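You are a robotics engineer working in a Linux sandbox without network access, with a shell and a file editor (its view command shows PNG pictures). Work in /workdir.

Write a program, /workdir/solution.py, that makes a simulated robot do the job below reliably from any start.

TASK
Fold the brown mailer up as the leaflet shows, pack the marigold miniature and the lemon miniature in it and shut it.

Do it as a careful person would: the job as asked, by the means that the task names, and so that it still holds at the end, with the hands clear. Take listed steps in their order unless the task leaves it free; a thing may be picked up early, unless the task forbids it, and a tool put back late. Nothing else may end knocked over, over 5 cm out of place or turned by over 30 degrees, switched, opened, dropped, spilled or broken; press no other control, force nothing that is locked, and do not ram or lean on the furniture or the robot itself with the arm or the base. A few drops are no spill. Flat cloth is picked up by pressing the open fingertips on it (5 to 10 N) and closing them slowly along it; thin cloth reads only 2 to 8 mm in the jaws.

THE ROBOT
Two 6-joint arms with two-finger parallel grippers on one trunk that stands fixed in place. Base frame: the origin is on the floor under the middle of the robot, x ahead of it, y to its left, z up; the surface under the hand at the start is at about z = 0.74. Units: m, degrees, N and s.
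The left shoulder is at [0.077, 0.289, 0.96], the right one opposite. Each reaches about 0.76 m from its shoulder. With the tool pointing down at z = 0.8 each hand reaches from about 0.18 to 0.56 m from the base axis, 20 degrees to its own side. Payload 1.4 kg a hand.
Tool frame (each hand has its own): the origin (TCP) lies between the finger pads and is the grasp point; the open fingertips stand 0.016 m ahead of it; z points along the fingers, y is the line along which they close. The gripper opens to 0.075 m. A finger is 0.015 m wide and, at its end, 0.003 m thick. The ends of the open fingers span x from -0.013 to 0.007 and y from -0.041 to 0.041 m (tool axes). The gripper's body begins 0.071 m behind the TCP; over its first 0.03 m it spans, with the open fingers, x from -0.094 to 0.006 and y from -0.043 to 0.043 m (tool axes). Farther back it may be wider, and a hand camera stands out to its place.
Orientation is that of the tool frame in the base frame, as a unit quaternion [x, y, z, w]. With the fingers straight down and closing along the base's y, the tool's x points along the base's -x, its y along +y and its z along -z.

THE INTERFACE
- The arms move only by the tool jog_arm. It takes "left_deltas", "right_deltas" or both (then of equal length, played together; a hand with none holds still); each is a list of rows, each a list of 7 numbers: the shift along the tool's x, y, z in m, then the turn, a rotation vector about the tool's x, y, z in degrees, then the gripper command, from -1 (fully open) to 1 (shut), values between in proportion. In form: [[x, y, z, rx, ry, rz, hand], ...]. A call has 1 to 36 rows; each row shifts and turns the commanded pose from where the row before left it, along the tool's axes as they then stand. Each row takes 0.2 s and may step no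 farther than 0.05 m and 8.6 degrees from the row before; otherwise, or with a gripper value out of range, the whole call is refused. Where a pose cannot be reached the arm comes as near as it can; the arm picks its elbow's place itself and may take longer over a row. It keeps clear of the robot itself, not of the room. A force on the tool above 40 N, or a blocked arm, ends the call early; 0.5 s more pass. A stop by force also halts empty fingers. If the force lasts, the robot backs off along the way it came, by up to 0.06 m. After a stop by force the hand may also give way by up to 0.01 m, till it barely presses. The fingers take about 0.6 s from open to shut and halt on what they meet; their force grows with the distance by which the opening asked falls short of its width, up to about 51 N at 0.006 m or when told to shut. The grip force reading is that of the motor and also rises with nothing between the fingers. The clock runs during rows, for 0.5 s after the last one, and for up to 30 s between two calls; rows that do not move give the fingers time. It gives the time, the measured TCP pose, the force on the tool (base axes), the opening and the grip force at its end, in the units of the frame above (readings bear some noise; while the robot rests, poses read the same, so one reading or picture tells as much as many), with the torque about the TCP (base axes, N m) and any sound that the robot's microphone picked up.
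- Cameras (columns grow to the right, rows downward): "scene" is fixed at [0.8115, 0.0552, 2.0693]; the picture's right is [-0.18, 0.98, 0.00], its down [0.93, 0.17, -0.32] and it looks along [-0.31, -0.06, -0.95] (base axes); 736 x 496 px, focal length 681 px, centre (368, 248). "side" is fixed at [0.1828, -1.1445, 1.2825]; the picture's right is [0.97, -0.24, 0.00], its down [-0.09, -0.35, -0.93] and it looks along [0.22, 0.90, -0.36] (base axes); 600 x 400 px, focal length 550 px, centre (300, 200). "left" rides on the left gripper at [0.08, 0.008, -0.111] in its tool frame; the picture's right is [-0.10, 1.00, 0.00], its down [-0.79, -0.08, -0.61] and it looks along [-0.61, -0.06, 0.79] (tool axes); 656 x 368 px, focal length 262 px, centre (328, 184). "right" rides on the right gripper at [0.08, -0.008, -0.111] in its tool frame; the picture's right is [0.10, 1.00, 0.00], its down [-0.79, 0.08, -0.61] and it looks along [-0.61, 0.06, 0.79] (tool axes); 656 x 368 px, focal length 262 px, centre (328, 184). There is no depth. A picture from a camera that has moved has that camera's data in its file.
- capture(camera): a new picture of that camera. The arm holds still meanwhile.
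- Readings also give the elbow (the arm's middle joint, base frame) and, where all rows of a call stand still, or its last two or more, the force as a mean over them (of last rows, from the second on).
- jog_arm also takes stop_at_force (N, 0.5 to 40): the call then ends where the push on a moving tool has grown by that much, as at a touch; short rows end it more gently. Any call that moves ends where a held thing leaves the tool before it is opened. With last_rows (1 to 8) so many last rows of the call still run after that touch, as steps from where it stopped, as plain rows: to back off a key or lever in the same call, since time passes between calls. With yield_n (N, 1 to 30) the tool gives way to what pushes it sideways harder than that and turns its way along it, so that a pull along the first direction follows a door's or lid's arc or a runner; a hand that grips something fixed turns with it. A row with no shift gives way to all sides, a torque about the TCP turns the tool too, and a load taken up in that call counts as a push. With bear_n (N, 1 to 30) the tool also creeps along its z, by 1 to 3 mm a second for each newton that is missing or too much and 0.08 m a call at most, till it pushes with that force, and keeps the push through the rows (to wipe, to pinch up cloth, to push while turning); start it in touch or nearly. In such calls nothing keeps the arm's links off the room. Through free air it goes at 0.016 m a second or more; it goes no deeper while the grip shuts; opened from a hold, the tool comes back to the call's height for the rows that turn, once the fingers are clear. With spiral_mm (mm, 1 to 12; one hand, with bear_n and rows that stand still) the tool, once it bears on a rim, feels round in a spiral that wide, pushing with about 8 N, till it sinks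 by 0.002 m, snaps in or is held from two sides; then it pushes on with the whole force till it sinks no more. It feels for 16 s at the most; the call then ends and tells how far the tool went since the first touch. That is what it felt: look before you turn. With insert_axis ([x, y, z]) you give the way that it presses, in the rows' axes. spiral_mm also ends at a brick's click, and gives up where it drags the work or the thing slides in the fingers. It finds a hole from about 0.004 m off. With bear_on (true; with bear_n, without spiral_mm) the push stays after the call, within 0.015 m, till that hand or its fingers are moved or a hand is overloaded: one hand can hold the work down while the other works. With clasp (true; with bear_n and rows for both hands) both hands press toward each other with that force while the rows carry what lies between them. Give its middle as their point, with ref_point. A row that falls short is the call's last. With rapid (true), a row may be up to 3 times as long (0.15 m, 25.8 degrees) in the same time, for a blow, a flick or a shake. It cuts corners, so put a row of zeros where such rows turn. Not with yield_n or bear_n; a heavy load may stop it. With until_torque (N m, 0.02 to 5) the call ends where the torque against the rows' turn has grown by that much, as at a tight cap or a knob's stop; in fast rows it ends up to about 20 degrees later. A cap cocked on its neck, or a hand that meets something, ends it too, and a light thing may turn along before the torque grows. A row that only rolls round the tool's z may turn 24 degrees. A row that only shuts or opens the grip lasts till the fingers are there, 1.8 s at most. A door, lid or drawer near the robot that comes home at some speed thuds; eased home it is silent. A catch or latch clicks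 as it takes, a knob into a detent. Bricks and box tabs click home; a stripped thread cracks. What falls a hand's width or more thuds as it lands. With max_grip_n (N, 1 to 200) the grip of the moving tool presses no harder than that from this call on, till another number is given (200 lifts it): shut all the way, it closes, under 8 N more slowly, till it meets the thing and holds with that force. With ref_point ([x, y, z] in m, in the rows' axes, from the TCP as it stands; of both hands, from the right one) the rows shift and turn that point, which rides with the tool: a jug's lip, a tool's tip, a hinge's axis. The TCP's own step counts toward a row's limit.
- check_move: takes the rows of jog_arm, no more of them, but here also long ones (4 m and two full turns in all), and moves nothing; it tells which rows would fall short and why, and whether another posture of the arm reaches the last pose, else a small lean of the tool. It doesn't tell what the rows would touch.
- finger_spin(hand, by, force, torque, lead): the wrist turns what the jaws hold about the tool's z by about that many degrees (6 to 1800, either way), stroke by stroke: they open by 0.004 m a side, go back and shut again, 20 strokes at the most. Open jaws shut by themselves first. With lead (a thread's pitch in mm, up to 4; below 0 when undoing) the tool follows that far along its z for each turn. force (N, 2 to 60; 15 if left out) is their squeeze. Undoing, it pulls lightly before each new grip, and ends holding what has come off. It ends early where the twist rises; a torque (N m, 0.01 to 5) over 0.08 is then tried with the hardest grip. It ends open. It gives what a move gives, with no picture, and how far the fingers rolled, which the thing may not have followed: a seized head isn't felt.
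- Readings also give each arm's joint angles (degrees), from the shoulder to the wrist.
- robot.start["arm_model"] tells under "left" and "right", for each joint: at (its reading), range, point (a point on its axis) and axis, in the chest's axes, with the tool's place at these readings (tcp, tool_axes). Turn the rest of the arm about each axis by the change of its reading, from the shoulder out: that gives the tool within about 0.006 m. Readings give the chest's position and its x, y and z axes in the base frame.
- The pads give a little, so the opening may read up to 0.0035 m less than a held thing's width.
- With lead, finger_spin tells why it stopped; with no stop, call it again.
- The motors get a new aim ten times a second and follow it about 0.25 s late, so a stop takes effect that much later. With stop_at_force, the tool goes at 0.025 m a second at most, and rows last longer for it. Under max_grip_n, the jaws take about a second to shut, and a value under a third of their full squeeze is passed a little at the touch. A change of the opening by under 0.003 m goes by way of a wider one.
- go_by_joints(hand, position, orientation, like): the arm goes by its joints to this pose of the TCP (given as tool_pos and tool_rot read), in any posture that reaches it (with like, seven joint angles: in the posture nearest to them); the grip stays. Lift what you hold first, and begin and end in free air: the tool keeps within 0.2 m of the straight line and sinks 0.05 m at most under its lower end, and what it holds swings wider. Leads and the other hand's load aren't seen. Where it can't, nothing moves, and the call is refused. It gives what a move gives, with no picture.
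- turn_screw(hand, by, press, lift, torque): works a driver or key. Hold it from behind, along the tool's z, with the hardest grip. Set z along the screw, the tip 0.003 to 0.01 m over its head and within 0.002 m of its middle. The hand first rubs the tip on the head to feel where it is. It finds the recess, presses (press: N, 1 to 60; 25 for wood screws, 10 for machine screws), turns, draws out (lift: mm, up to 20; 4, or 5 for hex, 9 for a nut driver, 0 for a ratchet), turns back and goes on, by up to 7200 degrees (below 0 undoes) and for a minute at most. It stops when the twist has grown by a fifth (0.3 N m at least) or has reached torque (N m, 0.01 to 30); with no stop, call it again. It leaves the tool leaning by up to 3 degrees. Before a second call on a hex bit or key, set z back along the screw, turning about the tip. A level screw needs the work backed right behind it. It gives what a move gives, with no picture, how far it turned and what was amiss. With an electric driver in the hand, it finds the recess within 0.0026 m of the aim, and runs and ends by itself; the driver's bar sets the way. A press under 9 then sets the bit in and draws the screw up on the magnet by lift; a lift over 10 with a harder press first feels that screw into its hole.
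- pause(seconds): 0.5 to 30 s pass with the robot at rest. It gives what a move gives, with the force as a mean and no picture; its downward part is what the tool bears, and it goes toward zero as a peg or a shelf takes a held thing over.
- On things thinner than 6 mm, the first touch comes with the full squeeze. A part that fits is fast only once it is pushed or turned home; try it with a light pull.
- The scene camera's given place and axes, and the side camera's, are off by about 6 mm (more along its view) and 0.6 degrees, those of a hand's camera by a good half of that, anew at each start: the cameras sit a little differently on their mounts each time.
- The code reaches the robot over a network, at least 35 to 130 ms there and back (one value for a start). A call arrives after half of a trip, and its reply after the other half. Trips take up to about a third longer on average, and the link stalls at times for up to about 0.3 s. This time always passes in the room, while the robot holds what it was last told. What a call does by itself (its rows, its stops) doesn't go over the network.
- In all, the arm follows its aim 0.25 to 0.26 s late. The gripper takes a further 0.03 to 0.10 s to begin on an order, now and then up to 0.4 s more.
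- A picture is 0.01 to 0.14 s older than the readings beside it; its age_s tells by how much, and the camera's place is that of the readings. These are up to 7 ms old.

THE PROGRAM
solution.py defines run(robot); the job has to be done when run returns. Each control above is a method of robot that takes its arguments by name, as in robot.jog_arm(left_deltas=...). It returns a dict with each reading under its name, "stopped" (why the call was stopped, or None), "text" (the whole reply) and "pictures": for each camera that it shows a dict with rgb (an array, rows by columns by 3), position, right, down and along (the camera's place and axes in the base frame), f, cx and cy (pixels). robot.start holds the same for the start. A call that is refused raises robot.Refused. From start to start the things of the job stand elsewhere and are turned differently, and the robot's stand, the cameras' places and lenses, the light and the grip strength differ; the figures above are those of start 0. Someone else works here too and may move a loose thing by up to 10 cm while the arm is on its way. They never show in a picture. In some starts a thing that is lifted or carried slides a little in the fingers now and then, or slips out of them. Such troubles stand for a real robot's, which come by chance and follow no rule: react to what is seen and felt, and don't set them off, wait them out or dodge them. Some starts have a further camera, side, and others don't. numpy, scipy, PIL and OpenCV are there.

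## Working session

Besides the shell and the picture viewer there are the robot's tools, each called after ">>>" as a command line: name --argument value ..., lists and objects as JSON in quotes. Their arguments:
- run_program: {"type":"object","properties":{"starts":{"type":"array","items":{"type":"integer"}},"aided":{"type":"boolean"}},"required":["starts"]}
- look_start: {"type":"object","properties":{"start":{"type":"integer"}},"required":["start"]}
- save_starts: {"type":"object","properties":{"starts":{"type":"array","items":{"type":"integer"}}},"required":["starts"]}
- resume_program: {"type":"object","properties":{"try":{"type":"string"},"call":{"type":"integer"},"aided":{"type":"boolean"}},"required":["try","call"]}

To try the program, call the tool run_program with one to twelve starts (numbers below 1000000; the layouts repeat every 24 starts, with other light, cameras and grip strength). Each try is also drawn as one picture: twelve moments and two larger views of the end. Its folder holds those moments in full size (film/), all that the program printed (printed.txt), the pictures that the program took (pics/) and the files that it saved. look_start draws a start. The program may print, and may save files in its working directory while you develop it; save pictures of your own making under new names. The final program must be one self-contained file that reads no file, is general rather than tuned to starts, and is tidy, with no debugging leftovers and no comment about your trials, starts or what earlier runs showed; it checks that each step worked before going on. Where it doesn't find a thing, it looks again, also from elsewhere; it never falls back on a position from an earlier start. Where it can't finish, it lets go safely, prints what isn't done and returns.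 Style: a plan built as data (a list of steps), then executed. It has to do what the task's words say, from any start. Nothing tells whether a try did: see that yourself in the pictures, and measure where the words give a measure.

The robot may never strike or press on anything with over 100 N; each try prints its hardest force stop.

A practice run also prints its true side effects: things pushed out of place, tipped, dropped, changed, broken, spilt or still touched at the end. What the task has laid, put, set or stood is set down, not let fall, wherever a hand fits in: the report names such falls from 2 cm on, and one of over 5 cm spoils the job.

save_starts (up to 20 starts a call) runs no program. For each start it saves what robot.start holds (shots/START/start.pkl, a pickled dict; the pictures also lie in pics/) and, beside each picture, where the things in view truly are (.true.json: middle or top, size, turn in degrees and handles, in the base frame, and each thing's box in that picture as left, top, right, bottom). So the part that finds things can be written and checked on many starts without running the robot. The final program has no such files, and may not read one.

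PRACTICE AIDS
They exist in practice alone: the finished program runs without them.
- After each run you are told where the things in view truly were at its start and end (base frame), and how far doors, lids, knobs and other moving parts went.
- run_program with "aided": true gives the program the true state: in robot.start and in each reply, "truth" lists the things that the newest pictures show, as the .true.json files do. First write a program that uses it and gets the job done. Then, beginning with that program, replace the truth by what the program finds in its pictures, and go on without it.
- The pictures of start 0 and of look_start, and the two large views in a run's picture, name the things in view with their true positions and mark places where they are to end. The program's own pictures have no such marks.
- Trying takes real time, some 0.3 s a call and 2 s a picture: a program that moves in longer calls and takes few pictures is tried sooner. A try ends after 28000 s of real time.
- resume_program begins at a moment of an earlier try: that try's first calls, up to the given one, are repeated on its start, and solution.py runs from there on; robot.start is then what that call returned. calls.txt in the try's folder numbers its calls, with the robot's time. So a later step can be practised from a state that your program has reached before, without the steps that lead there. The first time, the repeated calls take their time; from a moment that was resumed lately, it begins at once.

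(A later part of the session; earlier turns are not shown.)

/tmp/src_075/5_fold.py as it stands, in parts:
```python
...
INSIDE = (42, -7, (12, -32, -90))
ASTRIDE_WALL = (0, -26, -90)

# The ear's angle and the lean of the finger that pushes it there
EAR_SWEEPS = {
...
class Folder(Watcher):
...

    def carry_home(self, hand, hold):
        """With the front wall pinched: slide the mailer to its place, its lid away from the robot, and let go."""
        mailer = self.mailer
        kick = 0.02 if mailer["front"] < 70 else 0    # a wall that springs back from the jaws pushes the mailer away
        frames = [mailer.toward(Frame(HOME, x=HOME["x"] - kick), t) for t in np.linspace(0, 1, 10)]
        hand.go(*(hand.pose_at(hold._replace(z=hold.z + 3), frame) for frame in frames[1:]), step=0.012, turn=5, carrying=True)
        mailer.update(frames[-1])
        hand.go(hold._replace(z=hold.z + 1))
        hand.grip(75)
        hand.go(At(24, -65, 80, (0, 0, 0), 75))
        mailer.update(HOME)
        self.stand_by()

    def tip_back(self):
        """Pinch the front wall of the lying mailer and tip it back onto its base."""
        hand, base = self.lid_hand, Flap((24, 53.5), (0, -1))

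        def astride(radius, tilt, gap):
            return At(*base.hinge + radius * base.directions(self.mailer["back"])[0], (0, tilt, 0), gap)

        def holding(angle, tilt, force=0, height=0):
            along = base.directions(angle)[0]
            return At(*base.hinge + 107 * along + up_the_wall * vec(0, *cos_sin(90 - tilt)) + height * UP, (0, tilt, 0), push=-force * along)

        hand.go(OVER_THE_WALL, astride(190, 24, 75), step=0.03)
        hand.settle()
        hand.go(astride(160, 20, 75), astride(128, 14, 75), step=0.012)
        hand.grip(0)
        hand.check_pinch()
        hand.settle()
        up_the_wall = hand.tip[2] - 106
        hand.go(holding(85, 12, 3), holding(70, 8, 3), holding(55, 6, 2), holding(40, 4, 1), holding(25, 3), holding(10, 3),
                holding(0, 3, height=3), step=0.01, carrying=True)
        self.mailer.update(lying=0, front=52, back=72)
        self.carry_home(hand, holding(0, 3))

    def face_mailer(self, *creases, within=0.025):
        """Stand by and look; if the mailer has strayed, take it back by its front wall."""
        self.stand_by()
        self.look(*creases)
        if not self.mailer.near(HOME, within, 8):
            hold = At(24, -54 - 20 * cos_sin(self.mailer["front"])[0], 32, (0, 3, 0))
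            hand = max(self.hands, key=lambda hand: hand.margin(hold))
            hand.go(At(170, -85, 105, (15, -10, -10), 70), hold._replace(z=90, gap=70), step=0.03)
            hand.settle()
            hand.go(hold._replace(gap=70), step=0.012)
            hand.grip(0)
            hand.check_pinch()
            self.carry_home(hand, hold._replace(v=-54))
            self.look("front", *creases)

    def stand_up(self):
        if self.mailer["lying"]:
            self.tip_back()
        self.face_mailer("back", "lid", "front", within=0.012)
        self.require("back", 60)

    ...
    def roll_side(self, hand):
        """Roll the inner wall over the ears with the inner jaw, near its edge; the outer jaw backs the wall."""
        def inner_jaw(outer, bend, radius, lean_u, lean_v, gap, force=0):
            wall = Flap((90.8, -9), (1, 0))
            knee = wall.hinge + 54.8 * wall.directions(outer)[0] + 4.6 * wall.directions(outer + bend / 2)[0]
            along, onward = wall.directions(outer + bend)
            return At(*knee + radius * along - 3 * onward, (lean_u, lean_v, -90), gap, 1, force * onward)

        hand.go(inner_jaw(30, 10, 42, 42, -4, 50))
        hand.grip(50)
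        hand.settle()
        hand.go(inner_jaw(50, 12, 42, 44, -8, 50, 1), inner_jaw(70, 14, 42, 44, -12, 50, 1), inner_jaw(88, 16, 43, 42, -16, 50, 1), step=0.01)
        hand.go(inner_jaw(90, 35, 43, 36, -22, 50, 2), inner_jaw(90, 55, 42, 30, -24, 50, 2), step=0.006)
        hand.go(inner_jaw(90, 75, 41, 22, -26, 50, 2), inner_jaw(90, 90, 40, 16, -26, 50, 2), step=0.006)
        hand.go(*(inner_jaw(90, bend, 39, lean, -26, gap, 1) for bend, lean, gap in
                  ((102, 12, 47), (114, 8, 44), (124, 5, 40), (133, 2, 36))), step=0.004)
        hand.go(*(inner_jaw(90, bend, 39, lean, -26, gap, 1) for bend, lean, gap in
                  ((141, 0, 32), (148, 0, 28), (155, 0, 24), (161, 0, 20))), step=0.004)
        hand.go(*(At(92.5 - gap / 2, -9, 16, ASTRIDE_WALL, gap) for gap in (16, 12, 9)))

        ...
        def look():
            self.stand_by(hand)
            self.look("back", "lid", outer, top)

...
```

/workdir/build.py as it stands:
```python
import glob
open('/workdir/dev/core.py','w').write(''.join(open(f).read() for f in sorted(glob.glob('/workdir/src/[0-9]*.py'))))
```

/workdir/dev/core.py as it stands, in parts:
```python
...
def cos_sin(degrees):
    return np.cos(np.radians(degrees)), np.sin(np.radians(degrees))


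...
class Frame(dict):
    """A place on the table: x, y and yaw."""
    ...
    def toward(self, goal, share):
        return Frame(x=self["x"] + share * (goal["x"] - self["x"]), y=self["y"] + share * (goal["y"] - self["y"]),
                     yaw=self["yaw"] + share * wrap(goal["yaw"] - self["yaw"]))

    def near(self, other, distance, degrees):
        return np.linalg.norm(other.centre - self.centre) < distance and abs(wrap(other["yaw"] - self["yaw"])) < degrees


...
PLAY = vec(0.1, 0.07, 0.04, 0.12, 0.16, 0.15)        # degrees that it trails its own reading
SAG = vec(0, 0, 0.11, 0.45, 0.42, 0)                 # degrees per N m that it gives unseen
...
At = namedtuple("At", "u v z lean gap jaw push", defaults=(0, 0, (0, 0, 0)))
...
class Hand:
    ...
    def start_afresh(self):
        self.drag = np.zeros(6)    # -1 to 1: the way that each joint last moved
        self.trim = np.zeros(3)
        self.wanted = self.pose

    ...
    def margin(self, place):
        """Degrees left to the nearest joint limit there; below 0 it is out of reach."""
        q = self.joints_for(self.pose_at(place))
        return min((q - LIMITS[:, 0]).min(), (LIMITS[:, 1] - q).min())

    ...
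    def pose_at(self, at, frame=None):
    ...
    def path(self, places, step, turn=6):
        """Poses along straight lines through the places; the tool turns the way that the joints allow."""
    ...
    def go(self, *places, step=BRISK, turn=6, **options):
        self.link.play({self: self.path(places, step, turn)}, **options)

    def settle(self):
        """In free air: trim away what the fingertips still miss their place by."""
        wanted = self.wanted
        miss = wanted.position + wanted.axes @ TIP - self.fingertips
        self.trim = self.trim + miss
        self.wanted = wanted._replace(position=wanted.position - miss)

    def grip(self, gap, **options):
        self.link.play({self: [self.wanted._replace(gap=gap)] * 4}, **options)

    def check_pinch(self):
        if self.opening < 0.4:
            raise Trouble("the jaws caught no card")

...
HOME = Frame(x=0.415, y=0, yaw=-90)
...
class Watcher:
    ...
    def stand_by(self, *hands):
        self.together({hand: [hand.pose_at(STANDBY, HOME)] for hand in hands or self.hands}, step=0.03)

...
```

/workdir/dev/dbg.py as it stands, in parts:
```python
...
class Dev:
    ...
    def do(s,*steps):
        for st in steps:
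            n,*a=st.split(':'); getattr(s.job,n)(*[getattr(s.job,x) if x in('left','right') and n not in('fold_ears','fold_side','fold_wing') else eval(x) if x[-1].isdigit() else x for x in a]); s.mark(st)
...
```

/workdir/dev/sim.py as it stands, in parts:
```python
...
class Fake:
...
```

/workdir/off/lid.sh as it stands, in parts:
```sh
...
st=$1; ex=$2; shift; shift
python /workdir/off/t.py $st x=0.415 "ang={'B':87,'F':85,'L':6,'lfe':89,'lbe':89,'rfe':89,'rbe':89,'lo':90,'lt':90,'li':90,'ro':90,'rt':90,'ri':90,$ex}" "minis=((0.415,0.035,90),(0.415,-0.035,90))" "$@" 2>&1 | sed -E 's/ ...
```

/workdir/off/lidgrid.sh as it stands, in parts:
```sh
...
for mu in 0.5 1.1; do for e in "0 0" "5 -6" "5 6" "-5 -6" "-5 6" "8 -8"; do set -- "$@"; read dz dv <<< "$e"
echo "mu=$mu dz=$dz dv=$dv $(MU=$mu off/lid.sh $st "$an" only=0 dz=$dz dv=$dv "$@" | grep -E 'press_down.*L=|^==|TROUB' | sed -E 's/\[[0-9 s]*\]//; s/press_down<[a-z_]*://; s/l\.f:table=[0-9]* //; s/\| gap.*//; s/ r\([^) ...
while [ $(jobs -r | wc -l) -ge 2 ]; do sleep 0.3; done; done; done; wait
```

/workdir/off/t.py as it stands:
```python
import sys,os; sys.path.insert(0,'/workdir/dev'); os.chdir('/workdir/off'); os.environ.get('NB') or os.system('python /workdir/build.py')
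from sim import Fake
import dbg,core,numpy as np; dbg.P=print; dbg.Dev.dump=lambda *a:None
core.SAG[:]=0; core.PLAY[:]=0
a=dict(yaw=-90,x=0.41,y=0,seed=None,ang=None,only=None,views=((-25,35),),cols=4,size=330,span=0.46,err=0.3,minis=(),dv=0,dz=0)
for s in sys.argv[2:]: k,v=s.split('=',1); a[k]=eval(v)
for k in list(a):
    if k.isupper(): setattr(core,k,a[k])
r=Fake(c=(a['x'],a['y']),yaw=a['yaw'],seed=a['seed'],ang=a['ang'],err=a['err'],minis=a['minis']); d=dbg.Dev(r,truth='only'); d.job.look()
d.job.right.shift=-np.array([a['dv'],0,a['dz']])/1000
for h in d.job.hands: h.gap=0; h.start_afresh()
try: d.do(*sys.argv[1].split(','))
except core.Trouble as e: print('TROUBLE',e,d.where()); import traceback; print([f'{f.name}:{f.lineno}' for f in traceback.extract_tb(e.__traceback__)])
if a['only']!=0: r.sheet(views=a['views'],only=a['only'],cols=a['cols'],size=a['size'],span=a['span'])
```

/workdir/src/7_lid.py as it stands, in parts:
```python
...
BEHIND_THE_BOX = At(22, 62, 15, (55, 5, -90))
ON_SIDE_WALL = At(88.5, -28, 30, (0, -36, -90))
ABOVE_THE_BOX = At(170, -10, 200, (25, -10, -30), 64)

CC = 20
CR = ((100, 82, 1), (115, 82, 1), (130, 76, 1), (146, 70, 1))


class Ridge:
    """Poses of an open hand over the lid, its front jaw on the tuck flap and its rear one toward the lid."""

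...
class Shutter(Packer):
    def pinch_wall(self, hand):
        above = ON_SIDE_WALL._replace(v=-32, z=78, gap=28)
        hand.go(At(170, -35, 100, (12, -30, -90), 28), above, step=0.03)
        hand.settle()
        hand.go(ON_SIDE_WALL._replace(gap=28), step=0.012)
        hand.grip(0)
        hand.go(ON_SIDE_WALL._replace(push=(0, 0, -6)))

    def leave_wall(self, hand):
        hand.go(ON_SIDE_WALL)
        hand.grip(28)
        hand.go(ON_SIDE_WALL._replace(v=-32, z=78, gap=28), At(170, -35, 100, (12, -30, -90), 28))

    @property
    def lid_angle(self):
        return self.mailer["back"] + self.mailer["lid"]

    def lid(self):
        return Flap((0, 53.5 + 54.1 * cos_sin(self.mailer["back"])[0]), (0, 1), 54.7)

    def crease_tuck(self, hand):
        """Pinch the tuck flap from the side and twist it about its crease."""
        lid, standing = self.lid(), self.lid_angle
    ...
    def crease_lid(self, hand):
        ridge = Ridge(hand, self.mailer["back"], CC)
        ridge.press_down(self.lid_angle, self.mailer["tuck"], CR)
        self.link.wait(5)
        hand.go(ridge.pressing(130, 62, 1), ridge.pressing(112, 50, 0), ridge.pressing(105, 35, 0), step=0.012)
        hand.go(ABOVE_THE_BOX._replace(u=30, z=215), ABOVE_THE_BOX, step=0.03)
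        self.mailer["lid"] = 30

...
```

```bash
cd /workdir; python - <<'E'
p='src/7_lid.py'; s=open(p).read()
s=s.replace('CC = 20\nCR = ((100, 82, 1), (115, 82, 1), (130, 76, 1), (146, 70, 1))\n\n\n','')
s=s.replace('"back"], CC)','"back"], 20)').replace('"tuck"], CR)','"tuck"], ((100, 82, 1), (115, 82, 1), (130, 76, 1), (148, 70, 1)))')
a=s.index('    def pinch_wall'); b=s.index('    @property\n    def lid_angle')
pinch=s[a:b]; s=s[:a]+s[b:]
s=s.replace('ON_SIDE_WALL = At(88.5, -28, 30, (0, -36, -90))\n','')
open(p,'w').write(s)
p='src/5_fold.py'; s=open(p).read()
s=s.replace('ASTRIDE_WALL = (0, -26, -90)\n','ASTRIDE_WALL = (0, -26, -90)\nON_SIDE_WALL = At(88.5, -28, 30, (0, -36, -90))\n')
a=s.index('    def face_mailer'); b=s.index('    def stand_up')
s=s[:a]+pinch+'''    def fetch_by_front(self):
        hold = At(24, -54 - 20 * cos_sin(self.mailer["front"])[0], 32, (0, 3, 0))
        hand = max(self.hands, key=lambda hand: hand.margin(hold))
        hand.go(At(170, -85, 105, (15, -10, -10), 70), hold._replace(z=90, gap=70), step=0.03)
        hand.settle()
        hand.go(hold._replace(gap=70), step=0.012)
        hand.grip(0)
        hand.check_pinch()
        self.carry_home(hand, hold._replace(v=-54))

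    def fetch_by_side(self):
        hand = max((getattr(self, side) for side in sorted(self.locked)), key=lambda hand: hand.margin(ON_SIDE_WALL))
        self.pinch_wall(hand)
        hand.check_pinch()
        self.slide_to(hand, ON_SIDE_WALL, HOME)
        self.leave_wall(hand)
        self.stand_by()

    def face_mailer(self, *creases, within=0.025):
        """Stand by and look; if the mailer has strayed, fetch it back, by a locked wall once it has one."""
        self.stand_by()
        self.look(*creases)
        if not self.mailer.near(HOME, within, 8):
            (self.fetch_by_side if self.locked else self.fetch_by_front)()
            self.look("front", *creases)

'''+s[b:]
old=s[s.index('    def carry_home'):s.index('    def tip_back')]
new='''    def slide_to(self, hand, hold, goal):
        frames = [self.mailer.toward(goal, t) for t in np.linspace(0, 1, 10)]
        hand.go(*(hand.pose_at(hold, frame) for frame in frames[1:]), step=0.012, turn=5, carrying=True)
        self.mailer.update(goal)

    def carry_home(self, hand, hold):
        """With the front wall pinched: slide the mailer to its place, its lid away from the robot, and let go."""
        kick = 0.02 if self.mailer["front"] < 70 else 0    # a wall that springs back from the jaws pushes the mailer away
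        self.slide_to(hand, hold._replace(z=hold.z + 3), Frame(HOME, x=HOME["x"] - kick))
        hand.go(hold._replace(z=hold.z + 1))
        hand.grip(75)
        hand.go(At(24, -65, 80, (0, 0, 0), 75))
        self.mailer.update(HOME)
        self.stand_by()

'''
s=s.replace(old,new)
s=s.replace('''        hand.go(inner_jaw(30, 10, 42, 42, -4, 50))
        hand.grip(50)
        hand.settle()
        hand.go(inner_jaw(50, 12, 42, 44, -8, 50, 1), inner_jaw(70, 14, 42, 44, -12, 50, 1), inner_jaw(88, 16, 43, 42, -16, 50, 1), step=0.01)
        hand.go(inner_jaw(90, 35, 43, 36, -22, 50, 2), inner_jaw(90, 55, 42, 30, -24, 50, 2), step=0.006)
        hand.go(inner_jaw(90, 75, 41, 22, -26, 50, 2), inner_jaw(90, 90, 40, 16, -26, 50, 2), step=0.006)
        hand.go(*(inner_jaw(90, bend, 39, lean, -26, gap, 1) for bend, lean, gap in
                  ((102, 12, 47), (114, 8, 44), (124, 5, 40), (133, 2, 36))), step=0.004)
''','''        hand.go(inner_jaw(30, 10, 42, 42, -4, 50))
        hand.grip(50)
        hand.settle()
        hand.go(inner_jaw(50, 12, 42, 44, -8, 50, 1), inner_jaw(70, 14, 42, 44, -12, 50, 1), inner_jaw(88, 16, 43, 42, -16, 60, 1), step=0.01)
        hand.go(inner_jaw(90, 35, 43, 36, -22, 60, 2), inner_jaw(90, 55, 42, 30, -24, 60, 2), step=0.006)
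        hand.go(inner_jaw(90, 75, 41, 22, -26, 60, 2), inner_jaw(90, 90, 40, 16, -26, 56, 2), step=0.006)
        hand.go(*(inner_jaw(90, bend, 39, lean, -26, gap, 1) for bend, lean, gap in
                  ((102, 12, 50), (114, 8, 45), (124, 5, 40), (133, 2, 36))), step=0.004)
''')
open(p,'w').write(s)
E
python build.py; ./seg.sh 075_start31 "^== .*fold_tuck" "XXXX" 'feel|>>' 170 | head -80
```

```text
[650 1020s] block<<lambda>: l(59 -89 17.4) F(1 -1 4)
[651 1021s] block<<lambda>: l(54 -62 15.8) F(-1 -3 3)
[655 1026s] hold_down<block: l(58 -73 -1.4) F(-1 2 7)
 look 0.94 err -0.5 0.2 -0.1 L=-3+5 lfe=89-4 lt=87+3 li=94-4 rfe=89-5 rbe=89-3 rt=87+3
[659 1031s] press_down<crease_lid: L=1 r(-12 77 214.8) F(4 -7 -3) o64.0
[660 1032s] press_down<crease_lid: T=58 r(-13 73 187.5) F(-5 8 2) o64.0
[661 1038s] press_down<crease_lid: T=65 box(-2 -4 -0 t0) r(-10 -31 93.0) F(-4 7 -2) o64.0
[662 1044s] crease_lid<fold_lid wait: box(-2 -4 -0 t0)
[663 1046s] crease_lid<fold_lid: L=-3 T=46 box(-2 -3 0 t9) r(-17 39 182.7) F(6 -9 -3) o64.0
[664 1049s] crease_lid<fold_lid: box(-8 27 -15 t0) r(169 -12 201.8) F(-0 7 2) o64.0
[665 1051s] unblock<<lambda>: box(-8 27 -15 t0) l(55 -76 7.6) F(-0 2 -5)
[666 1055s] unblock<<lambda>: L=1 T=50 box(-8 27 -15 t0) l(191 -7 89.6) F(-2 -4 2)
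[667 1058s] stand_by<fold_lid: L=-6 box(-8 27 -15 t0) l(206 -13 115.4) F(-0 3 -3) r(217 -31 117.6) F(-0 -0 3)
Trouble in trying to fold the lid forward: the mailer is not to be made out
[672 1063s] grip<withdraw: box(-8 27 -15 t0) l(206 -13 115.8) F(-0 0 -2)
[673 1066s] withdraw<let_go: L=-1 box(-8 27 -15 t0) l(244 -24 216.3) F(-0 1 -4)
[674 1067s] withdraw<let_go: box(-8 27 -15 t0) l(250 -28 215.7) F(1 -6 -3)
[675 1068s] grip<withdraw: box(-8 27 -15 t0) r(216 -29 117.9) F(-2 -5 0)
[676 1071s] withdraw<let_go: box(-8 27 -15 t0) r(253 -42 214.3) F(-2 0 -4)
[677 1072s] withdraw<let_go: box(-8 27 -15 t0) r(258 -43 215.3) F(-0 -5 -2)
[678 1074s] rest<let_go: L=-6 box(-8 27 -15 t0) l(398 -109 217.9) F(1 5 2) r(399 -130 217.9) F(1 5 2)
 look 0.82 err -0.9 1.0 0.0 L=-6+5 T=50+4 lfe=89-4 lt=87+3 li=94-4 rfe=89-5 rbe=89-3 rt=86+4
[683 1077s] stand_by<face_mailer: l(183 -92 116.3) F(-1 -6 0) r(229 5 113.9) F(1 -2 1)
 look 0.86 err -0.7 0.2 0.2 L=-6+3 T=50+4 lfe=89-4 lt=87+3 li=94-4 rfe=89-5 rbe=89-3 rt=86+4
[688 1084s] face_mailer<recover: L=-1 l(21 -53 88.5) F(3 -5 -1) o69.9
[689 1085s] face_mailer<recover: L=-7 l(27 -58 35.4) F(-0 0 3) o69.9
[690 1087s] grip<face_mailer: F=91 box(-2 -4 1 t0) l(26 -55 34.6) F(-3 5 4) o1.5
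[691 1089s] carry_home<face_mailer: box(16 -25 13 t0) l(-5 -80 36.3) F(2 -2 -1) o1.5
[692 1090s] carry_home<face_mailer: box(-2 -2 1 t0) l(26 -53 35.6) F(-2 1 2) o1.5
[693 1092s] grip<carry_home: box(-2 -2 1 t0) l(25 -54 35.0) F(2 -2 1) o75.0
[694 1093s] carry_home<face_mailer: L=-1 T=56 box(-2 -2 1 t0) l(27 -66 82.8) F(-5 5 -0) o75.0
[695 1097s] stand_by<carry_home: L=-6 box(-2 -2 1 t0) l(214 -21 117.5) F(0 6 -0) r(208 -18 114.5) F(-1 -1 1)
 look 0.95 err -0.7 -1.1 -0.0 lfe=90-4 lt=86+4 li=94-4 rfe=90-5 rbe=89-3 rt=86+4
[700 1103s] block<<lambda>: l(56 -90 16.7) F(1 -1 5)
[701 1104s] block<<lambda>: L=-1 l(56 -63 16.1) F(0 -3 4)
[706 1110s] hold_down<block: l(59 -73 -1.5) F(-4 1 8)
 look 0.93 err -1.0 -0.5 -0.2 L=-6+6 lfe=90-4 lt=86+4 li=94-4 rfe=90-5 rbe=89-3 rt=86+4
[710 1115s] press_down<crease_lid: L=-1 r(-18 78 211.5) F(4 -7 -3) o64.0
[711 1116s] press_down<crease_lid: T=62 r(-11 79 185.2) F(-6 9 2) o64.0
[712 1122s] press_down<crease_lid: T=66 r(-7 -27 92.7) F(-4 7 -0) o64.0
[713 1128s] crease_lid<fold_lid wait: 
[714 1130s] crease_lid<fold_lid: T=48 box(-1 1 -0 t9) r(-12 42 183.3) F(5 -8 -2) o64.0
[715 1133s] crease_lid<fold_lid: L=-5 box(-5 28 -13 t0) r(169 -9 202.3) F(-3 7 2) o64.0
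[716 1135s] unblock<<lambda>: box(-5 28 -13 t0) l(55 -76 8.8) F(-0 2 -6)
[717 1139s] unblock<<lambda>: L=-0 T=52 box(-5 28 -13 t0) l(191 -6 91.8) F(-3 -4 2)
[718 1142s] stand_by<fold_lid: box(-5 28 -13 t0) l(209 -17 115.0) F(-0 0 -4) r(213 -22 116.9) F(-1 -1 2)
Trouble in trying to fold the lid forward: the mailer is not to be made out
[723 1147s] grip<withdraw: box(-5 28 -13 t0) l(207 -14 117.0) F(0 -5 -1)
[724 1150s] withdraw<let_go: box(-5 28 -13 t0) l(246 -29 216.1) F(-1 1 -3)
[725 1151s] withdraw<let_go: box(-5 28 -13 t0) l(251 -31 215.3) F(0 -7 -3)
[726 1152s] grip<withdraw: box(-5 28 -13 t0) r(210 -22 116.0) F(-0 -4 -0)
[727 1155s] withdraw<let_go: box(-5 28 -13 t0) r(250 -36 214.3) F(-2 1 -2)
[728 1156s] withdraw<let_go: box(-5 28 -13 t0) r(253 -36 214.6) F(0 -7 -2)
[729 1157s] rest<let_go: box(-5 28 -13 t0) l(396 -112 215.6) F(2 5 1) r(398 -122 216.5) F(1 5 1)
 look 0.86 err -0.3 0.3 -0.2 T=52+4 lfe=90-4 lt=86+4 li=93-3 rfe=90-5 rbe=89-3 rt=86+4
[734 1161s] stand_by<face_mailer: l(191 -91 115.8) F(-2 -5 -1) r(226 -3 112.0) F(1 -5 -1)
 look 0.89 err -0.1 -0.3 -0.1 L=-0-3 T=52+4 lfe=90-4 lt=86+4 li=93-3 rfe=90-5 rbe=89-3 rt=86+4
[739 1167s] face_mailer<recover: l(17 -49 91.0) F(3 -6 0) o69.9
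[740 1169s] face_mailer<recover: box(-0 1 -0 t2) l(30 -54 35.1) F(-0 -0 3) o69.9
[741 1171s] grip<face_mailer: box(0 -2 1 t1) l(29 -53 33.8) F(-1 0 3) o1.5
[742 1173s] carry_home<face_mailer: box(11 -31 13 t2) l(6 -86 35.0) F(-2 5 -2) o1.5
[743 1174s] carry_home<face_mailer: box(-1 -6 1 t2) l(29 -57 34.7) F(3 -2 3) o1.5
[744 1176s] grip<carry_home: box(-1 -6 1 t0) l(28 -55 33.8) F(4 -3 1) o75.0
[745 1177s] carry_home<face_mailer: T=63 box(-1 -6 1 t0) l(30 -68 78.3) F(-4 3 -1) o75.0
[746 1181s] stand_by<carry_home: box(-1 -6 1 t0) l(217 -21 114.0) F(0 7 -1) r(211 -21 113.0) F(0 -1 1)
 look 0.87 err -0.7 -0.8 -0.4 L=-0+6 T=61-5 lfe=90-4 lt=86+4 li=93-3 rfe=90-5 rbe=89-3 rt=86+4
[751 1187s] block<<lambda>: L=-5 l(59 -93 15.3) F(1 -2 4)
[752 1188s] block<<lambda>: L=-0 l(55 -62 16.6) F(-1 -3 4)
[757 1194s] hold_down<block: l(56 -74 -1.8) F(2 2 17)
 look 0.93 err -1.0 0.4 -0.4 L=-4+5 lfe=90-4 lt=86+4 li=93-3 rfe=90-5 rbe=89-3 rt=86+4
[761 1199s] press_down<crease_lid: L=-0 r(-18 77 210.0) F(7 -9 -4) o64.0
[762 1200s] press_down<crease_lid: r(-12 75 183.2) F(-6 10 3) o64.0
[763 1206s] press_down<crease_lid: T=68 r(-8 -29 91.7) F(-4 6 -1) o64.0
[764 1212s] crease_lid<fold_lid wait: 
[765 1214s] crease_lid<fold_lid: T=50 box(-1 0 -0 t9) r(-13 40 181.0) F(5 -7 -2) o64.0
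[766 1217s] crease_lid<fold_lid: L=-5 box(-5 28 -13 t0) r(172 -12 201.2) F(-1 6 2) o64.0
[767 1219s] unblock<<lambda>: box(-5 28 -13 t0) l(56 -75 6.7) F(-1 2 -5)
[768 1223s] unblock<<lambda>: L=-1 T=53 box(-5 28 -13 t0) l(190 -7 88.3) F(-2 -5 2)
[769 1226s] stand_by<fold_lid: box(-5 28 -13 t0) l(212 -11 114.4) F(-0 1 -4) r(213 -21 116.4) F(-0 0 3)
Trouble in trying to fold the lid forward: the mailer is not to be made out
```

```bash
cd /workdir; export NB=1; python off/t.py roll_side:right x=0.415 "ang={'B':87,'F':85,'L':6,'lfe':89,'lbe':89,'rfe':89,'rbe':89,'ro':40,'rt':5,'ri':5}" only=0 2>&1 | cut -c1-220 ; cat > /tmp/fs.py <<'E'
import sys,os; sys.path.insert(0,'/workdir/dev'); os.chdir('/workdir/off')
from sim import Fake
import dbg,core,numpy as np; dbg.P=print; dbg.Dev.dump=lambda *a:None
core.SAG[:]=0; core.PLAY[:]=0
ang={'B':87,'F':85,'L':0,'lfe':89,'lbe':89,'rfe':89,'rbe':89,'lo':90,'lt':90,'li':90,'ro':90,'rt':90,'ri':90,'lw':90,'rw':90,'T':54}
for x,y,yaw in ((0.443,0.005,-105),(0.38,0.03,-75),(0.46,-0.04,-80)):
    r=Fake(c=(x,y),yaw=yaw,ang=ang,minis=((x,y+0.035,yaw+180),(x,y-0.035,yaw+180))); d=dbg.Dev(r,truth='only'); d.job.look()
    for h in d.job.hands: h.gap=0; h.start_afresh()
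    d.job.locked={'left','right'}
    try: d.do('face_mailer')
    except core.Trouble as e: print('TROUBLE',e)
E
python /tmp/fs.py | sed -E 's/(lfe|lbe|rfe|rbe|lo|lt|li|ro|rt|ri)=[0-9]+ //g' | cut -c1-200
```

```text
[1 3s] roll_side: F=85 B=86 L=6 lfe=89 lbe=89 rfe=89 rbe=89 ro=40 rt=5 ri=5 r(195 -9 38.1) F(1 -6 3) o50.0   | gap120 lim(15, 'l', -9, 3, 103, 73, 90, -9)
[2 5s] grip<roll_side:  r(195 -9 37.9) F(1 -6 3) o50.0   | gap120 lim(45, 'r')
[3 7s] roll_side: lo=3 ro=60 rt=8 box(-42 5 -3 t4) r(107 -7 82.1) F(2 6 -2) o60.0  r.f:ri=1 | gap120 lim(43, 'r')
[4 9s] roll_side: ro=52 box(-87 10 -5 t1) r(83 -9 69.6) F(2 1 -1) o60.0  r.f:ri=1 | gap120 lim(49, 'r')
[5 10s] roll_side: B=82 lo=1 ro=49 ri=10 box(-97 12 -6 t0) r(78 -8 52.3) F(6 -5 4) o56.0  r.f:ri=2 | gap120 lim(50, 'r')
[6 12s] roll_side: ro=19 rt=26 ri=40 box(-97 12 -6 t0) r(81 -8 32.1) F(8 -5 6) o35.9  r.f:ri=3 | gap120 lim(54, 'r')
[7 14s] roll_side: ro=26 rt=8 ri=17 box(-118 17 -8 t0) r(88 -9 19.0) F(-1 -1 4) o20.1  r.f:ri=3 | gap120 lim(61, 'r')
[8 15s] roll_side:  box(-118 17 -8 t0) r(88 -9 16.2) F(-5 4 -2) o9.1   | gap120 lim(60, 'r')
== [8] roll_side:right (0.431 0.118 -98) F=84 B=81 L=6 lfe=89 lbe=89 rfe=89 rbe=89 ro=26 rt=8 ri=17  real 1s
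[1 2s] stand_by<face_mailer: F=85 B=86 T=54 lw=90 rw=90 l(186 -100 115.2) F(-0 -6 2) r(221 9 115.2) F(3 -5 2)   | gap120 lim(15, 'l', -9, 3, 103, 73, 90, -9)
[2 4s] pinch_wall<fetch_by_side:  r(89 -32 78.0) F(7 -1 1) o28.0   | gap120 lim(39, 'r')
[3 6s] pinch_wall<fetch_by_side:  r(88 -28 30.1) F(-0 -2 4) o28.0   | gap120 lim(57, 'r')
[4 7s] grip<pinch_wall:  r(89 -28 30.0) F(-0 -2 4) o5.6  r.f:r.f:| gap120 lim(57, 'r')
[5 8s] pinch_wall<fetch_by_side:  r(89 -28 29.9) F(-0 -1 8) o5.6  r.f:r.f:| gap120 lim(57, 'r')
[6 10s] slide_to<fetch_by_side: B=83 box(9 -27 15 t0) r(105 -30 30.1) F(-5 2 -3) o5.6  r.f:r.f:| gap120 lim(47, 'r')
[7 11s] leave_wall<fetch_by_side:  box(-3 -0 0 t0) r(88 -28 30.0) F(-3 2 -2) o5.6  r.f:r.f:| gap120 lim(47, 'r')
[8 12s] grip<leave_wall:  r(88 -28 30.2) F(-2 2 -2) o28.0  r.f:r.f:| gap120 lim(47, 'r')
[9 14s] leave_wall<fetch_by_side:  r(170 -35 100.0) F(-4 5 -2) o28.0   | gap120 lim(40, 'r')
[10 16s] stand_by<fetch_by_side:  l(210 -20 115.3) F(1 -4 2) r(210 -20 114.8) F(-2 -7 0)   | gap120 lim(42, 'r')
== [10] face_mailer (0.415 0.002 -90) F=84 B=83 T=54 lw=90 rw=90  real 4s
[1 2s] stand_by<face_mailer: F=85 B=86 T=54 lw=90 rw=90 l(170 61 115.2) F(3 -5 2) r(236 -48 115.2) F(-0 -6 2)   | gap120 lim(15, 'l', -9, 3, 103, 73, 90, -9)
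[2 4s] pinch_wall<fetch_by_side:  r(89 -32 77.8) F(4 -4 3) o28.0   | gap120 lim(46, 'r')
[3 6s] pinch_wall<fetch_by_side:  r(88 -28 30.1) F(-1 -1 5) o28.0   | gap120 lim(45, 'r')
[4 7s] grip<pinch_wall:  r(89 -28 30.0) F(-0 -1 5) o5.6  r.f:r.f:| gap120 lim(45, 'r')
[5 8s] pinch_wall<fetch_by_side:  r(88 -28 29.9) F(-1 -1 9) o5.6  r.f:r.f:| gap120 lim(45, 'r')
[6 10s] slide_to<fetch_by_side:  box(31 27 -14 t0) r(114 -23 30.1) F(1 -4 3) o5.6  r.f:r.f:| gap120 lim(45, 'r')
[7 11s] leave_wall<fetch_by_side:  box(-6 -1 0 t0) r(86 -28 30.1) F(1 -2 3) o5.6  r.f:r.f:| gap120 lim(47, 'r')
[8 12s] grip<leave_wall:  box(-3 -1 0 t0) r(88 -28 29.9) F(1 -1 2) o28.0  r.f:r.f:| gap120 lim(47, 'r')
[9 14s] leave_wall<fetch_by_side: B=83 box(-3 -1 0 t0) r(169 -35 100.2) F(-4 5 -2) o28.0   | gap120 lim(40, 'r')
[10 16s] stand_by<fetch_by_side:  box(-3 -1 0 t0) l(210 -20 115.3) F(1 -4 2) r(209 -20 114.9) F(-2 -7 0)   | gap120 lim(42, 'r')
== [10] face_mailer (0.414 0.003 -90) F=84 B=83 T=54 lw=90 rw=90  real 3s
[1 2s] stand_by<face_mailer: F=85 B=86 T=54 lw=90 rw=90 l(258 -21 115.2) F(2 -5 2) r(156 -94 115.2) F(0 -6 2)   | gap120 lim(15, 'l', -9, 3, 103, 73, 90, -9)
[2 4s] pinch_wall<fetch_by_side:  l(89 -32 78.0) F(7 -2 1) o28.0   | gap120 lim(48, 'l')
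[3 6s] pinch_wall<fetch_by_side:  l(88 -28 30.0) F(-0 -1 4) o28.0   | gap120 lim(59, 'l')
[4 7s] grip<pinch_wall:  l(88 -28 30.0) F(-0 -2 4) o5.6  l.f:l.f:| gap120 lim(59, 'l')
[5 8s] pinch_wall<fetch_by_side:  l(88 -28 29.9) F(0 -1 8) o5.6  l.f:l.f:| gap120 lim(61, 'l')
[6 10s] slide_to<fetch_by_side: B=83 box(-43 -38 -10 t0) l(139 -50 30.0) F(-6 3 -3) o5.6  l.f:l.f:| gap120 lim(47, 'l')
[7 11s] leave_wall<fetch_by_side:  box(4 -0 -0 t0) l(88 -28 30.0) F(-4 3 -3) o5.6  l.f:l.f:| gap120 lim(47, 'l')
[8 12s] grip<leave_wall:  l(88 -28 30.1) F(-3 2 -2) o28.0  l.f:l.f:| gap120 lim(47, 'l')
[9 14s] leave_wall<fetch_by_side:  l(170 -35 100.1) F(-4 5 -2) o28.0   | gap120 lim(40, 'l')
[10 16s] stand_by<fetch_by_side:  l(210 -20 114.8) F(-2 -7 0) r(210 -20 115.3) F(1 -4 2)   | gap120 lim(42, 'l')
== [10] face_mailer (0.414 -0.002 -90) F=85 B=83 T=54 lw=90 rw=90  real 3s
```

```bash
cd /workdir; export NB=1; for dz in 0 -4 4; do python off/t.py hold_inside:left,roll_side:right,lock_side:right x=0.415 dz=$dz "ang={'B':87,'F':85,'L':6,'lfe':89,'lbe':89,'rfe':89,'rbe':89,'ro':40,'rt':5,'ri':5}" only=0 2>&1 | grep -E 'roll_side|^==' | cut -c1-200; done; python off/reach.py 0.415 10,5 5 2>&1 | tail -30
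```

```text
== [5] hold_inside:left (0.415 -0.000 -90) F=84 B=83 L=6 lfe=89 lbe=89 rfe=89 rbe=89 ro=35 rt=5 ri=5  real 1s
[6 12s] roll_side: B=82 r(195 -9 38.1) F(1 -6 3) o50.0  l.f:base=25 | gap120 lim(17, 'r')
[7 14s] grip<roll_side:  r(195 -9 37.9) F(1 -6 3) o50.0  l.f:base=25 | gap120 lim(45, 'r')
[8 16s] roll_side: ro=81 rt=17 ri=16 r(104 -6 85.5) F(2 5 0) o60.1  l.f:base=25 r.f:ri=2 | gap106 lim(43, 'r')
[9 18s] roll_side: ro=90 rt=28 ri=26 r(76 -6 75.5) F(1 -0 2) o60.1  l.f:base=25 r.f:ri=2 | gap70 lim(49, 'r')
[10 20s] roll_side: ro=83 rt=58 ri=38 r(72 -7 54.5) F(4 -5 4) o56.1  l.f:base=25 r.f:ri=2 | gap63 lim(50, 'r')
[11 22s] roll_side: rbe=94 ro=88 rt=31 ri=100 r(74 -8 33.5) F(3 -3 6) o36.2  l.f:base=25 r.f:ri=7 r.f:ro=9 | gap54 lim(54, 'r')
[12 23s] roll_side: rbe=88 rt=53 ri=109 r(83 -8 19.1) F(-2 0 2) o20.2  l.f:base=24 r.f:ro=9 r.f:ri=9 r.f:rt=4 | gap45 lim(61, 'r')
[13 24s] roll_side: ri=120 r(87 -8 17.1) F(-1 -0 0) o9.3  l.f:base=24 r.f:ri=3 r.f:ro=3 | gap49 lim(60, 'r')
== [13] roll_side:right (0.415 0.000 -90) F=84 B=80 L=6 lfe=89 lbe=89 rfe=89 rbe=89 ro=90 rt=55 ri=120  real 3s
== [30] lock_side:right (0.415 0.000 -90) F=83 B=82 L=6 lfe=89 lbe=89 rfe=88 rbe=88 ro=88 rt=78 ri=85  real 8s
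== [5] hold_inside:left (0.415 -0.000 -90) F=84 B=83 L=6 lfe=89 lbe=89 rfe=89 rbe=89 ro=35 rt=5 ri=5  real 1s
[6 12s] roll_side: B=82 r(195 -9 38.1) F(1 -6 3) o50.0  l.f:base=25 | gap120 lim(17, 'r')
[7 14s] grip<roll_side:  r(195 -9 37.9) F(1 -6 3) o50.0  l.f:base=25 | gap120 lim(45, 'r')
[8 16s] roll_side: ro=82 rt=16 ri=16 r(104 -6 85.7) F(2 5 0) o60.1  l.f:base=25 r.f:ri=2 | gap106 lim(43, 'r')
[9 18s] roll_side: ro=91 rt=30 ri=26 r(76 -6 75.6) F(1 -0 2) o60.1  l.f:base=24 r.f:ri=2 | gap71 lim(49, 'r')
[10 20s] roll_side: ro=86 rt=61 ri=36 r(72 -7 54.7) F(4 -5 4) o56.1  l.f:base=25 r.f:ri=2 | gap64 lim(50, 'r')
[11 22s] roll_side: rt=41 ri=96 r(74 -8 33.1) F(4 -4 6) o36.1  l.f:base=26 r.f:ri=6 r.f:ro=8 | gap52 lim(54, 'r')
[12 23s] roll_side: ro=89 rt=64 ri=100 r(83 -8 18.9) F(-2 -0 1) o20.2  l.f:base=27 r.f:ri=4 r.f:ro=8 | gap44 lim(61, 'r')
[13 24s] roll_side: ri=109 r(86 -8 16.9) F(-1 -1 -0) o9.3  l.f:base=26 r.f:ro=3 r.f:ri=2 | gap48 lim(60, 'r')
== [13] roll_side:right (0.415 0.001 -90) F=84 B=80 L=6 lfe=89 lbe=89 rfe=89 rbe=89 ro=89 rt=67 ri=109  real 3s
== [30] lock_side:right (0.415 0.000 -90) F=83 B=82 L=6 lfe=89 lbe=89 rfe=88 rbe=88 ro=88 rt=78 ri=82  real 8s
== [5] hold_inside:left (0.415 -0.000 -90) F=84 B=83 L=6 lfe=89 lbe=89 rfe=89 rbe=89 ro=35 rt=5 ri=5  real 1s
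[6 12s] roll_side: B=82 r(195 -9 38.1) F(1 -6 3) o50.0  l.f:base=25 | gap120 lim(17, 'r')
[7 14s] grip<roll_side:  r(195 -9 37.9) F(1 -6 3) o50.0  l.f:base=25 | gap120 lim(45, 'r')
[8 16s] roll_side: ro=56 rt=8 ri=8 r(108 -7 82.2) F(3 5 -1) o60.0  l.f:base=25 r.f:ri=2 | gap107 lim(43, 'r')
[9 18s] roll_side: ro=71 r(85 -5 70.5) F(4 -0 2) o60.0  l.f:base=24 r.f:ri=3 | gap77 lim(49, 'r')
[10 20s] roll_side: rt=5 r(83 -10 49.5) F(5 -3 2) o56.1  l.f:base=24 r.f:ri=5 r.f:rt=10 r.f:ro=1 | gap63 lim(50, 'r')
[11 22s] roll_side: B=80 ro=80 ri=5 r(84 -9 30.6) F(5 -2 3) o36.1  l.f:base=24 r.f:rt=2 r.f:ri=3 r.f:ro=1 | gap55 lim(55, 'r')
[12 23s] roll_side: rfe=86 ro=70 rt=15 ri=10 r(101 -8 26.9) F(3 -2 26) o22.0  l.f:base=24 r.f:rt=13 r.f:ri=13 r.slab:ri=8 r.f:rfe=8 | gap47 lim(62, 'r')
[13 24s] roll_side: F=81 ro=81 rt=9 ri=2 r(95 -8 30.1) F(-0 -4 37) o11.1  l.f:base=19 r.f:rfe=11 r.f:rt=11 r.slab:ri=15 r.f:ri=19 | gap52 lim(60, 'r')
== [13] roll_side:right (0.415 -0.000 -90) F=81 B=79 L=6 lfe=89 lbe=89 rfe=87 rbe=89 ro=81 rt=9 ri=2  real 3s
== [30] lock_side:right (0.417 -0.000 -89) F=80 B=75 L=5 lfe=89 lbe=88 rfe=86 rbe=90 ro=43 rt=10 ri=7  real 7s
joint crease_tuck:1554        -1.3 q4=-89 row18/18 right cal4 (-10, 0, 0)
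reach block:1602             -31.5 row8/14 left cal2 (0, 10, -5)
reach unblock:1609           -31.5 row9/15 left cal2 (0, 10, -5)
reach nudge_back:1191        -17.5 row8/12 right cal8 (0, -10, 5)
reach fold_ear:1164          -13.7 row13/13 right cal8 (0, -10, 5)
reach fold_ear:1166          -12.4 row1/4 right cal8 (0, -10, 5)
reach fold_ear:1170           -4.9 row1/23 right cal8 (0, 10, 5)
reach block:1604              -3.2 row1/3 left cal2 (0, -10, -5)
reach press_down:1526         -1.7 row18/18 right cal5 (0, 10, 5)
reach press_down:1528          1.5 row1/6 right cal5 (0, 10, 5)
reach unblock:1608             3.0 row6/6 left cal2 (0, -10, -5)
```

```bash
cd /workdir; export NB=1; cp src/5_fold.py /tmp/5_new.py
t(){ for dz in "$@"; do python off/t.py hold_inside:left,roll_side:right x=0.415 dz=$dz "ang={'B':87,'F':85,'L':6,'lfe':89,'lbe':89,'rfe':89,'rbe':89,'ro':42,'rt':5,'ri':5}" only=0 2>&1 | grep -E '^\[(8|9|10|13) ' | sed -E 's/l.f:base=[0-9]+//; s/\| gap.*//; s/\[[0-9 s]*\] roll_side://; s/ F\([^)]*\) o[0-9.]*//' | tr '\n' ';' | cut -c1-260; echo " dz=$dz"; done; }
echo new; t 2 4 6; cp /tmp/src_075/5_fold.py src/5_fold.py; python build.py; echo old; t 2 4 6; cp /tmp/5_new.py src/5_fold.py; python build.py
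```

```text
new
 ro=58 rt=8 r(105 -6 84.5)   r.f:ri=3 ; ro=72 r(84 -6 71.1)   r.f:ri=4 r.f:rt=3 ;  r(83 -10 49.5)   r.f:rt=4 r.f:ri=2 r.f:ro=7 ; F=80 ro=80 rt=11 ri=2 r(96 -7 32.4)   r.f:rfe=14 r.f:rt=15 r.slab:ri=23 r.f:ri=31 r.f:ro=1 ;
 dz=2
 ro=56 rt=8 ri=8 r(107 -7 82.3)   r.f:ri=3 ; ro=71 r(85 -5 70.6)   r.f:ri=3 ;  r(83 -10 49.5)   r.f:ri=4 r.f:rt=2 r.f:ro=1 ; F=80 ro=81 rt=9 ri=2 r(95 -8 30.3)   r.f:rfe=11 r.f:rt=9 r.slab:ri=15 r.f:ri=17 r.f:ro=1 ;
 dz=4
 ro=57 rt=8 ri=8 r(107 -7 82.2)   r.f:ri=2 ; ro=71 r(85 -5 70.7)   r.f:ri=3 ;  r(83 -9 49.6)   r.f:ri=4 r.f:rt=3 r.f:ro=5 ; F=81 ro=81 rt=8 ri=2 r(95 -8 28.3)   r.f:rfe=9 r.f:rt=10 r.slab:ri=14 r.f:ri=16 ;
 dz=6
old
 ro=78 rt=18 ri=18 r(100 -7 89.2)   r.f:ri=3 ; ro=82 rt=10 ri=8 r(77 -4 75.3)   r.f:ri=5 ; ro=75 rt=5 ri=5 r(80 -11 49.9)   r.f:ri=5 r.f:rt=4 r.f:ro=6 ; F=79 ro=80 rt=10 ri=2 r(96 -8 32.1)   r.f:rfe=14 r.f:rt=16 r.slab:ri=19 r.f:ri=31 r.f:ro=0 ;
 dz=2
 ro=62 rt=10 ri=9 r(103 -7 86.3)   r.f:ri=3 ; ro=82 r(77 -4 75.1)   r.f:ri=4 ; ro=76 rt=5 ri=5 r(80 -11 49.9)   r.f:ri=5 r.f:rt=7 r.f:ro=10 ; F=80 ro=81 rt=9 ri=2 r(95 -8 30.1)   r.f:rfe=11 r.f:rt=11 r.slab:ri=16 r.f:ri=20 ;
 dz=4
 ro=63 rt=8 ri=8 r(103 -7 86.0)   r.f:ri=3 ; ro=81 r(78 -5 74.6)   r.f:ri=3 ; ro=76 rt=5 r(80 -10 50.1)   r.f:ri=5 r.f:rt=9 r.f:ro=3 ; F=81 ro=81 rt=8 ri=2 r(95 -8 28.2)   r.f:rfe=9 r.f:rt=8 r.slab:ri=14 r.f:ri=16 ;
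 dz=6
```

```bash
cd /workdir; export NB=1; python off/t.py hold_inside:left,roll_side:right x=0.415 dz=4 "ang={'B':87,'F':85,'L':6,'lfe':89,'lbe':89,'rfe':89,'rbe':89,'ro':42,'rt':5,'ri':5}" "only=[5,6,7,8]" "views=((0,5),(-60,30))" span=0.42 >/dev/null 2>&1
```

```text
(no output)
```

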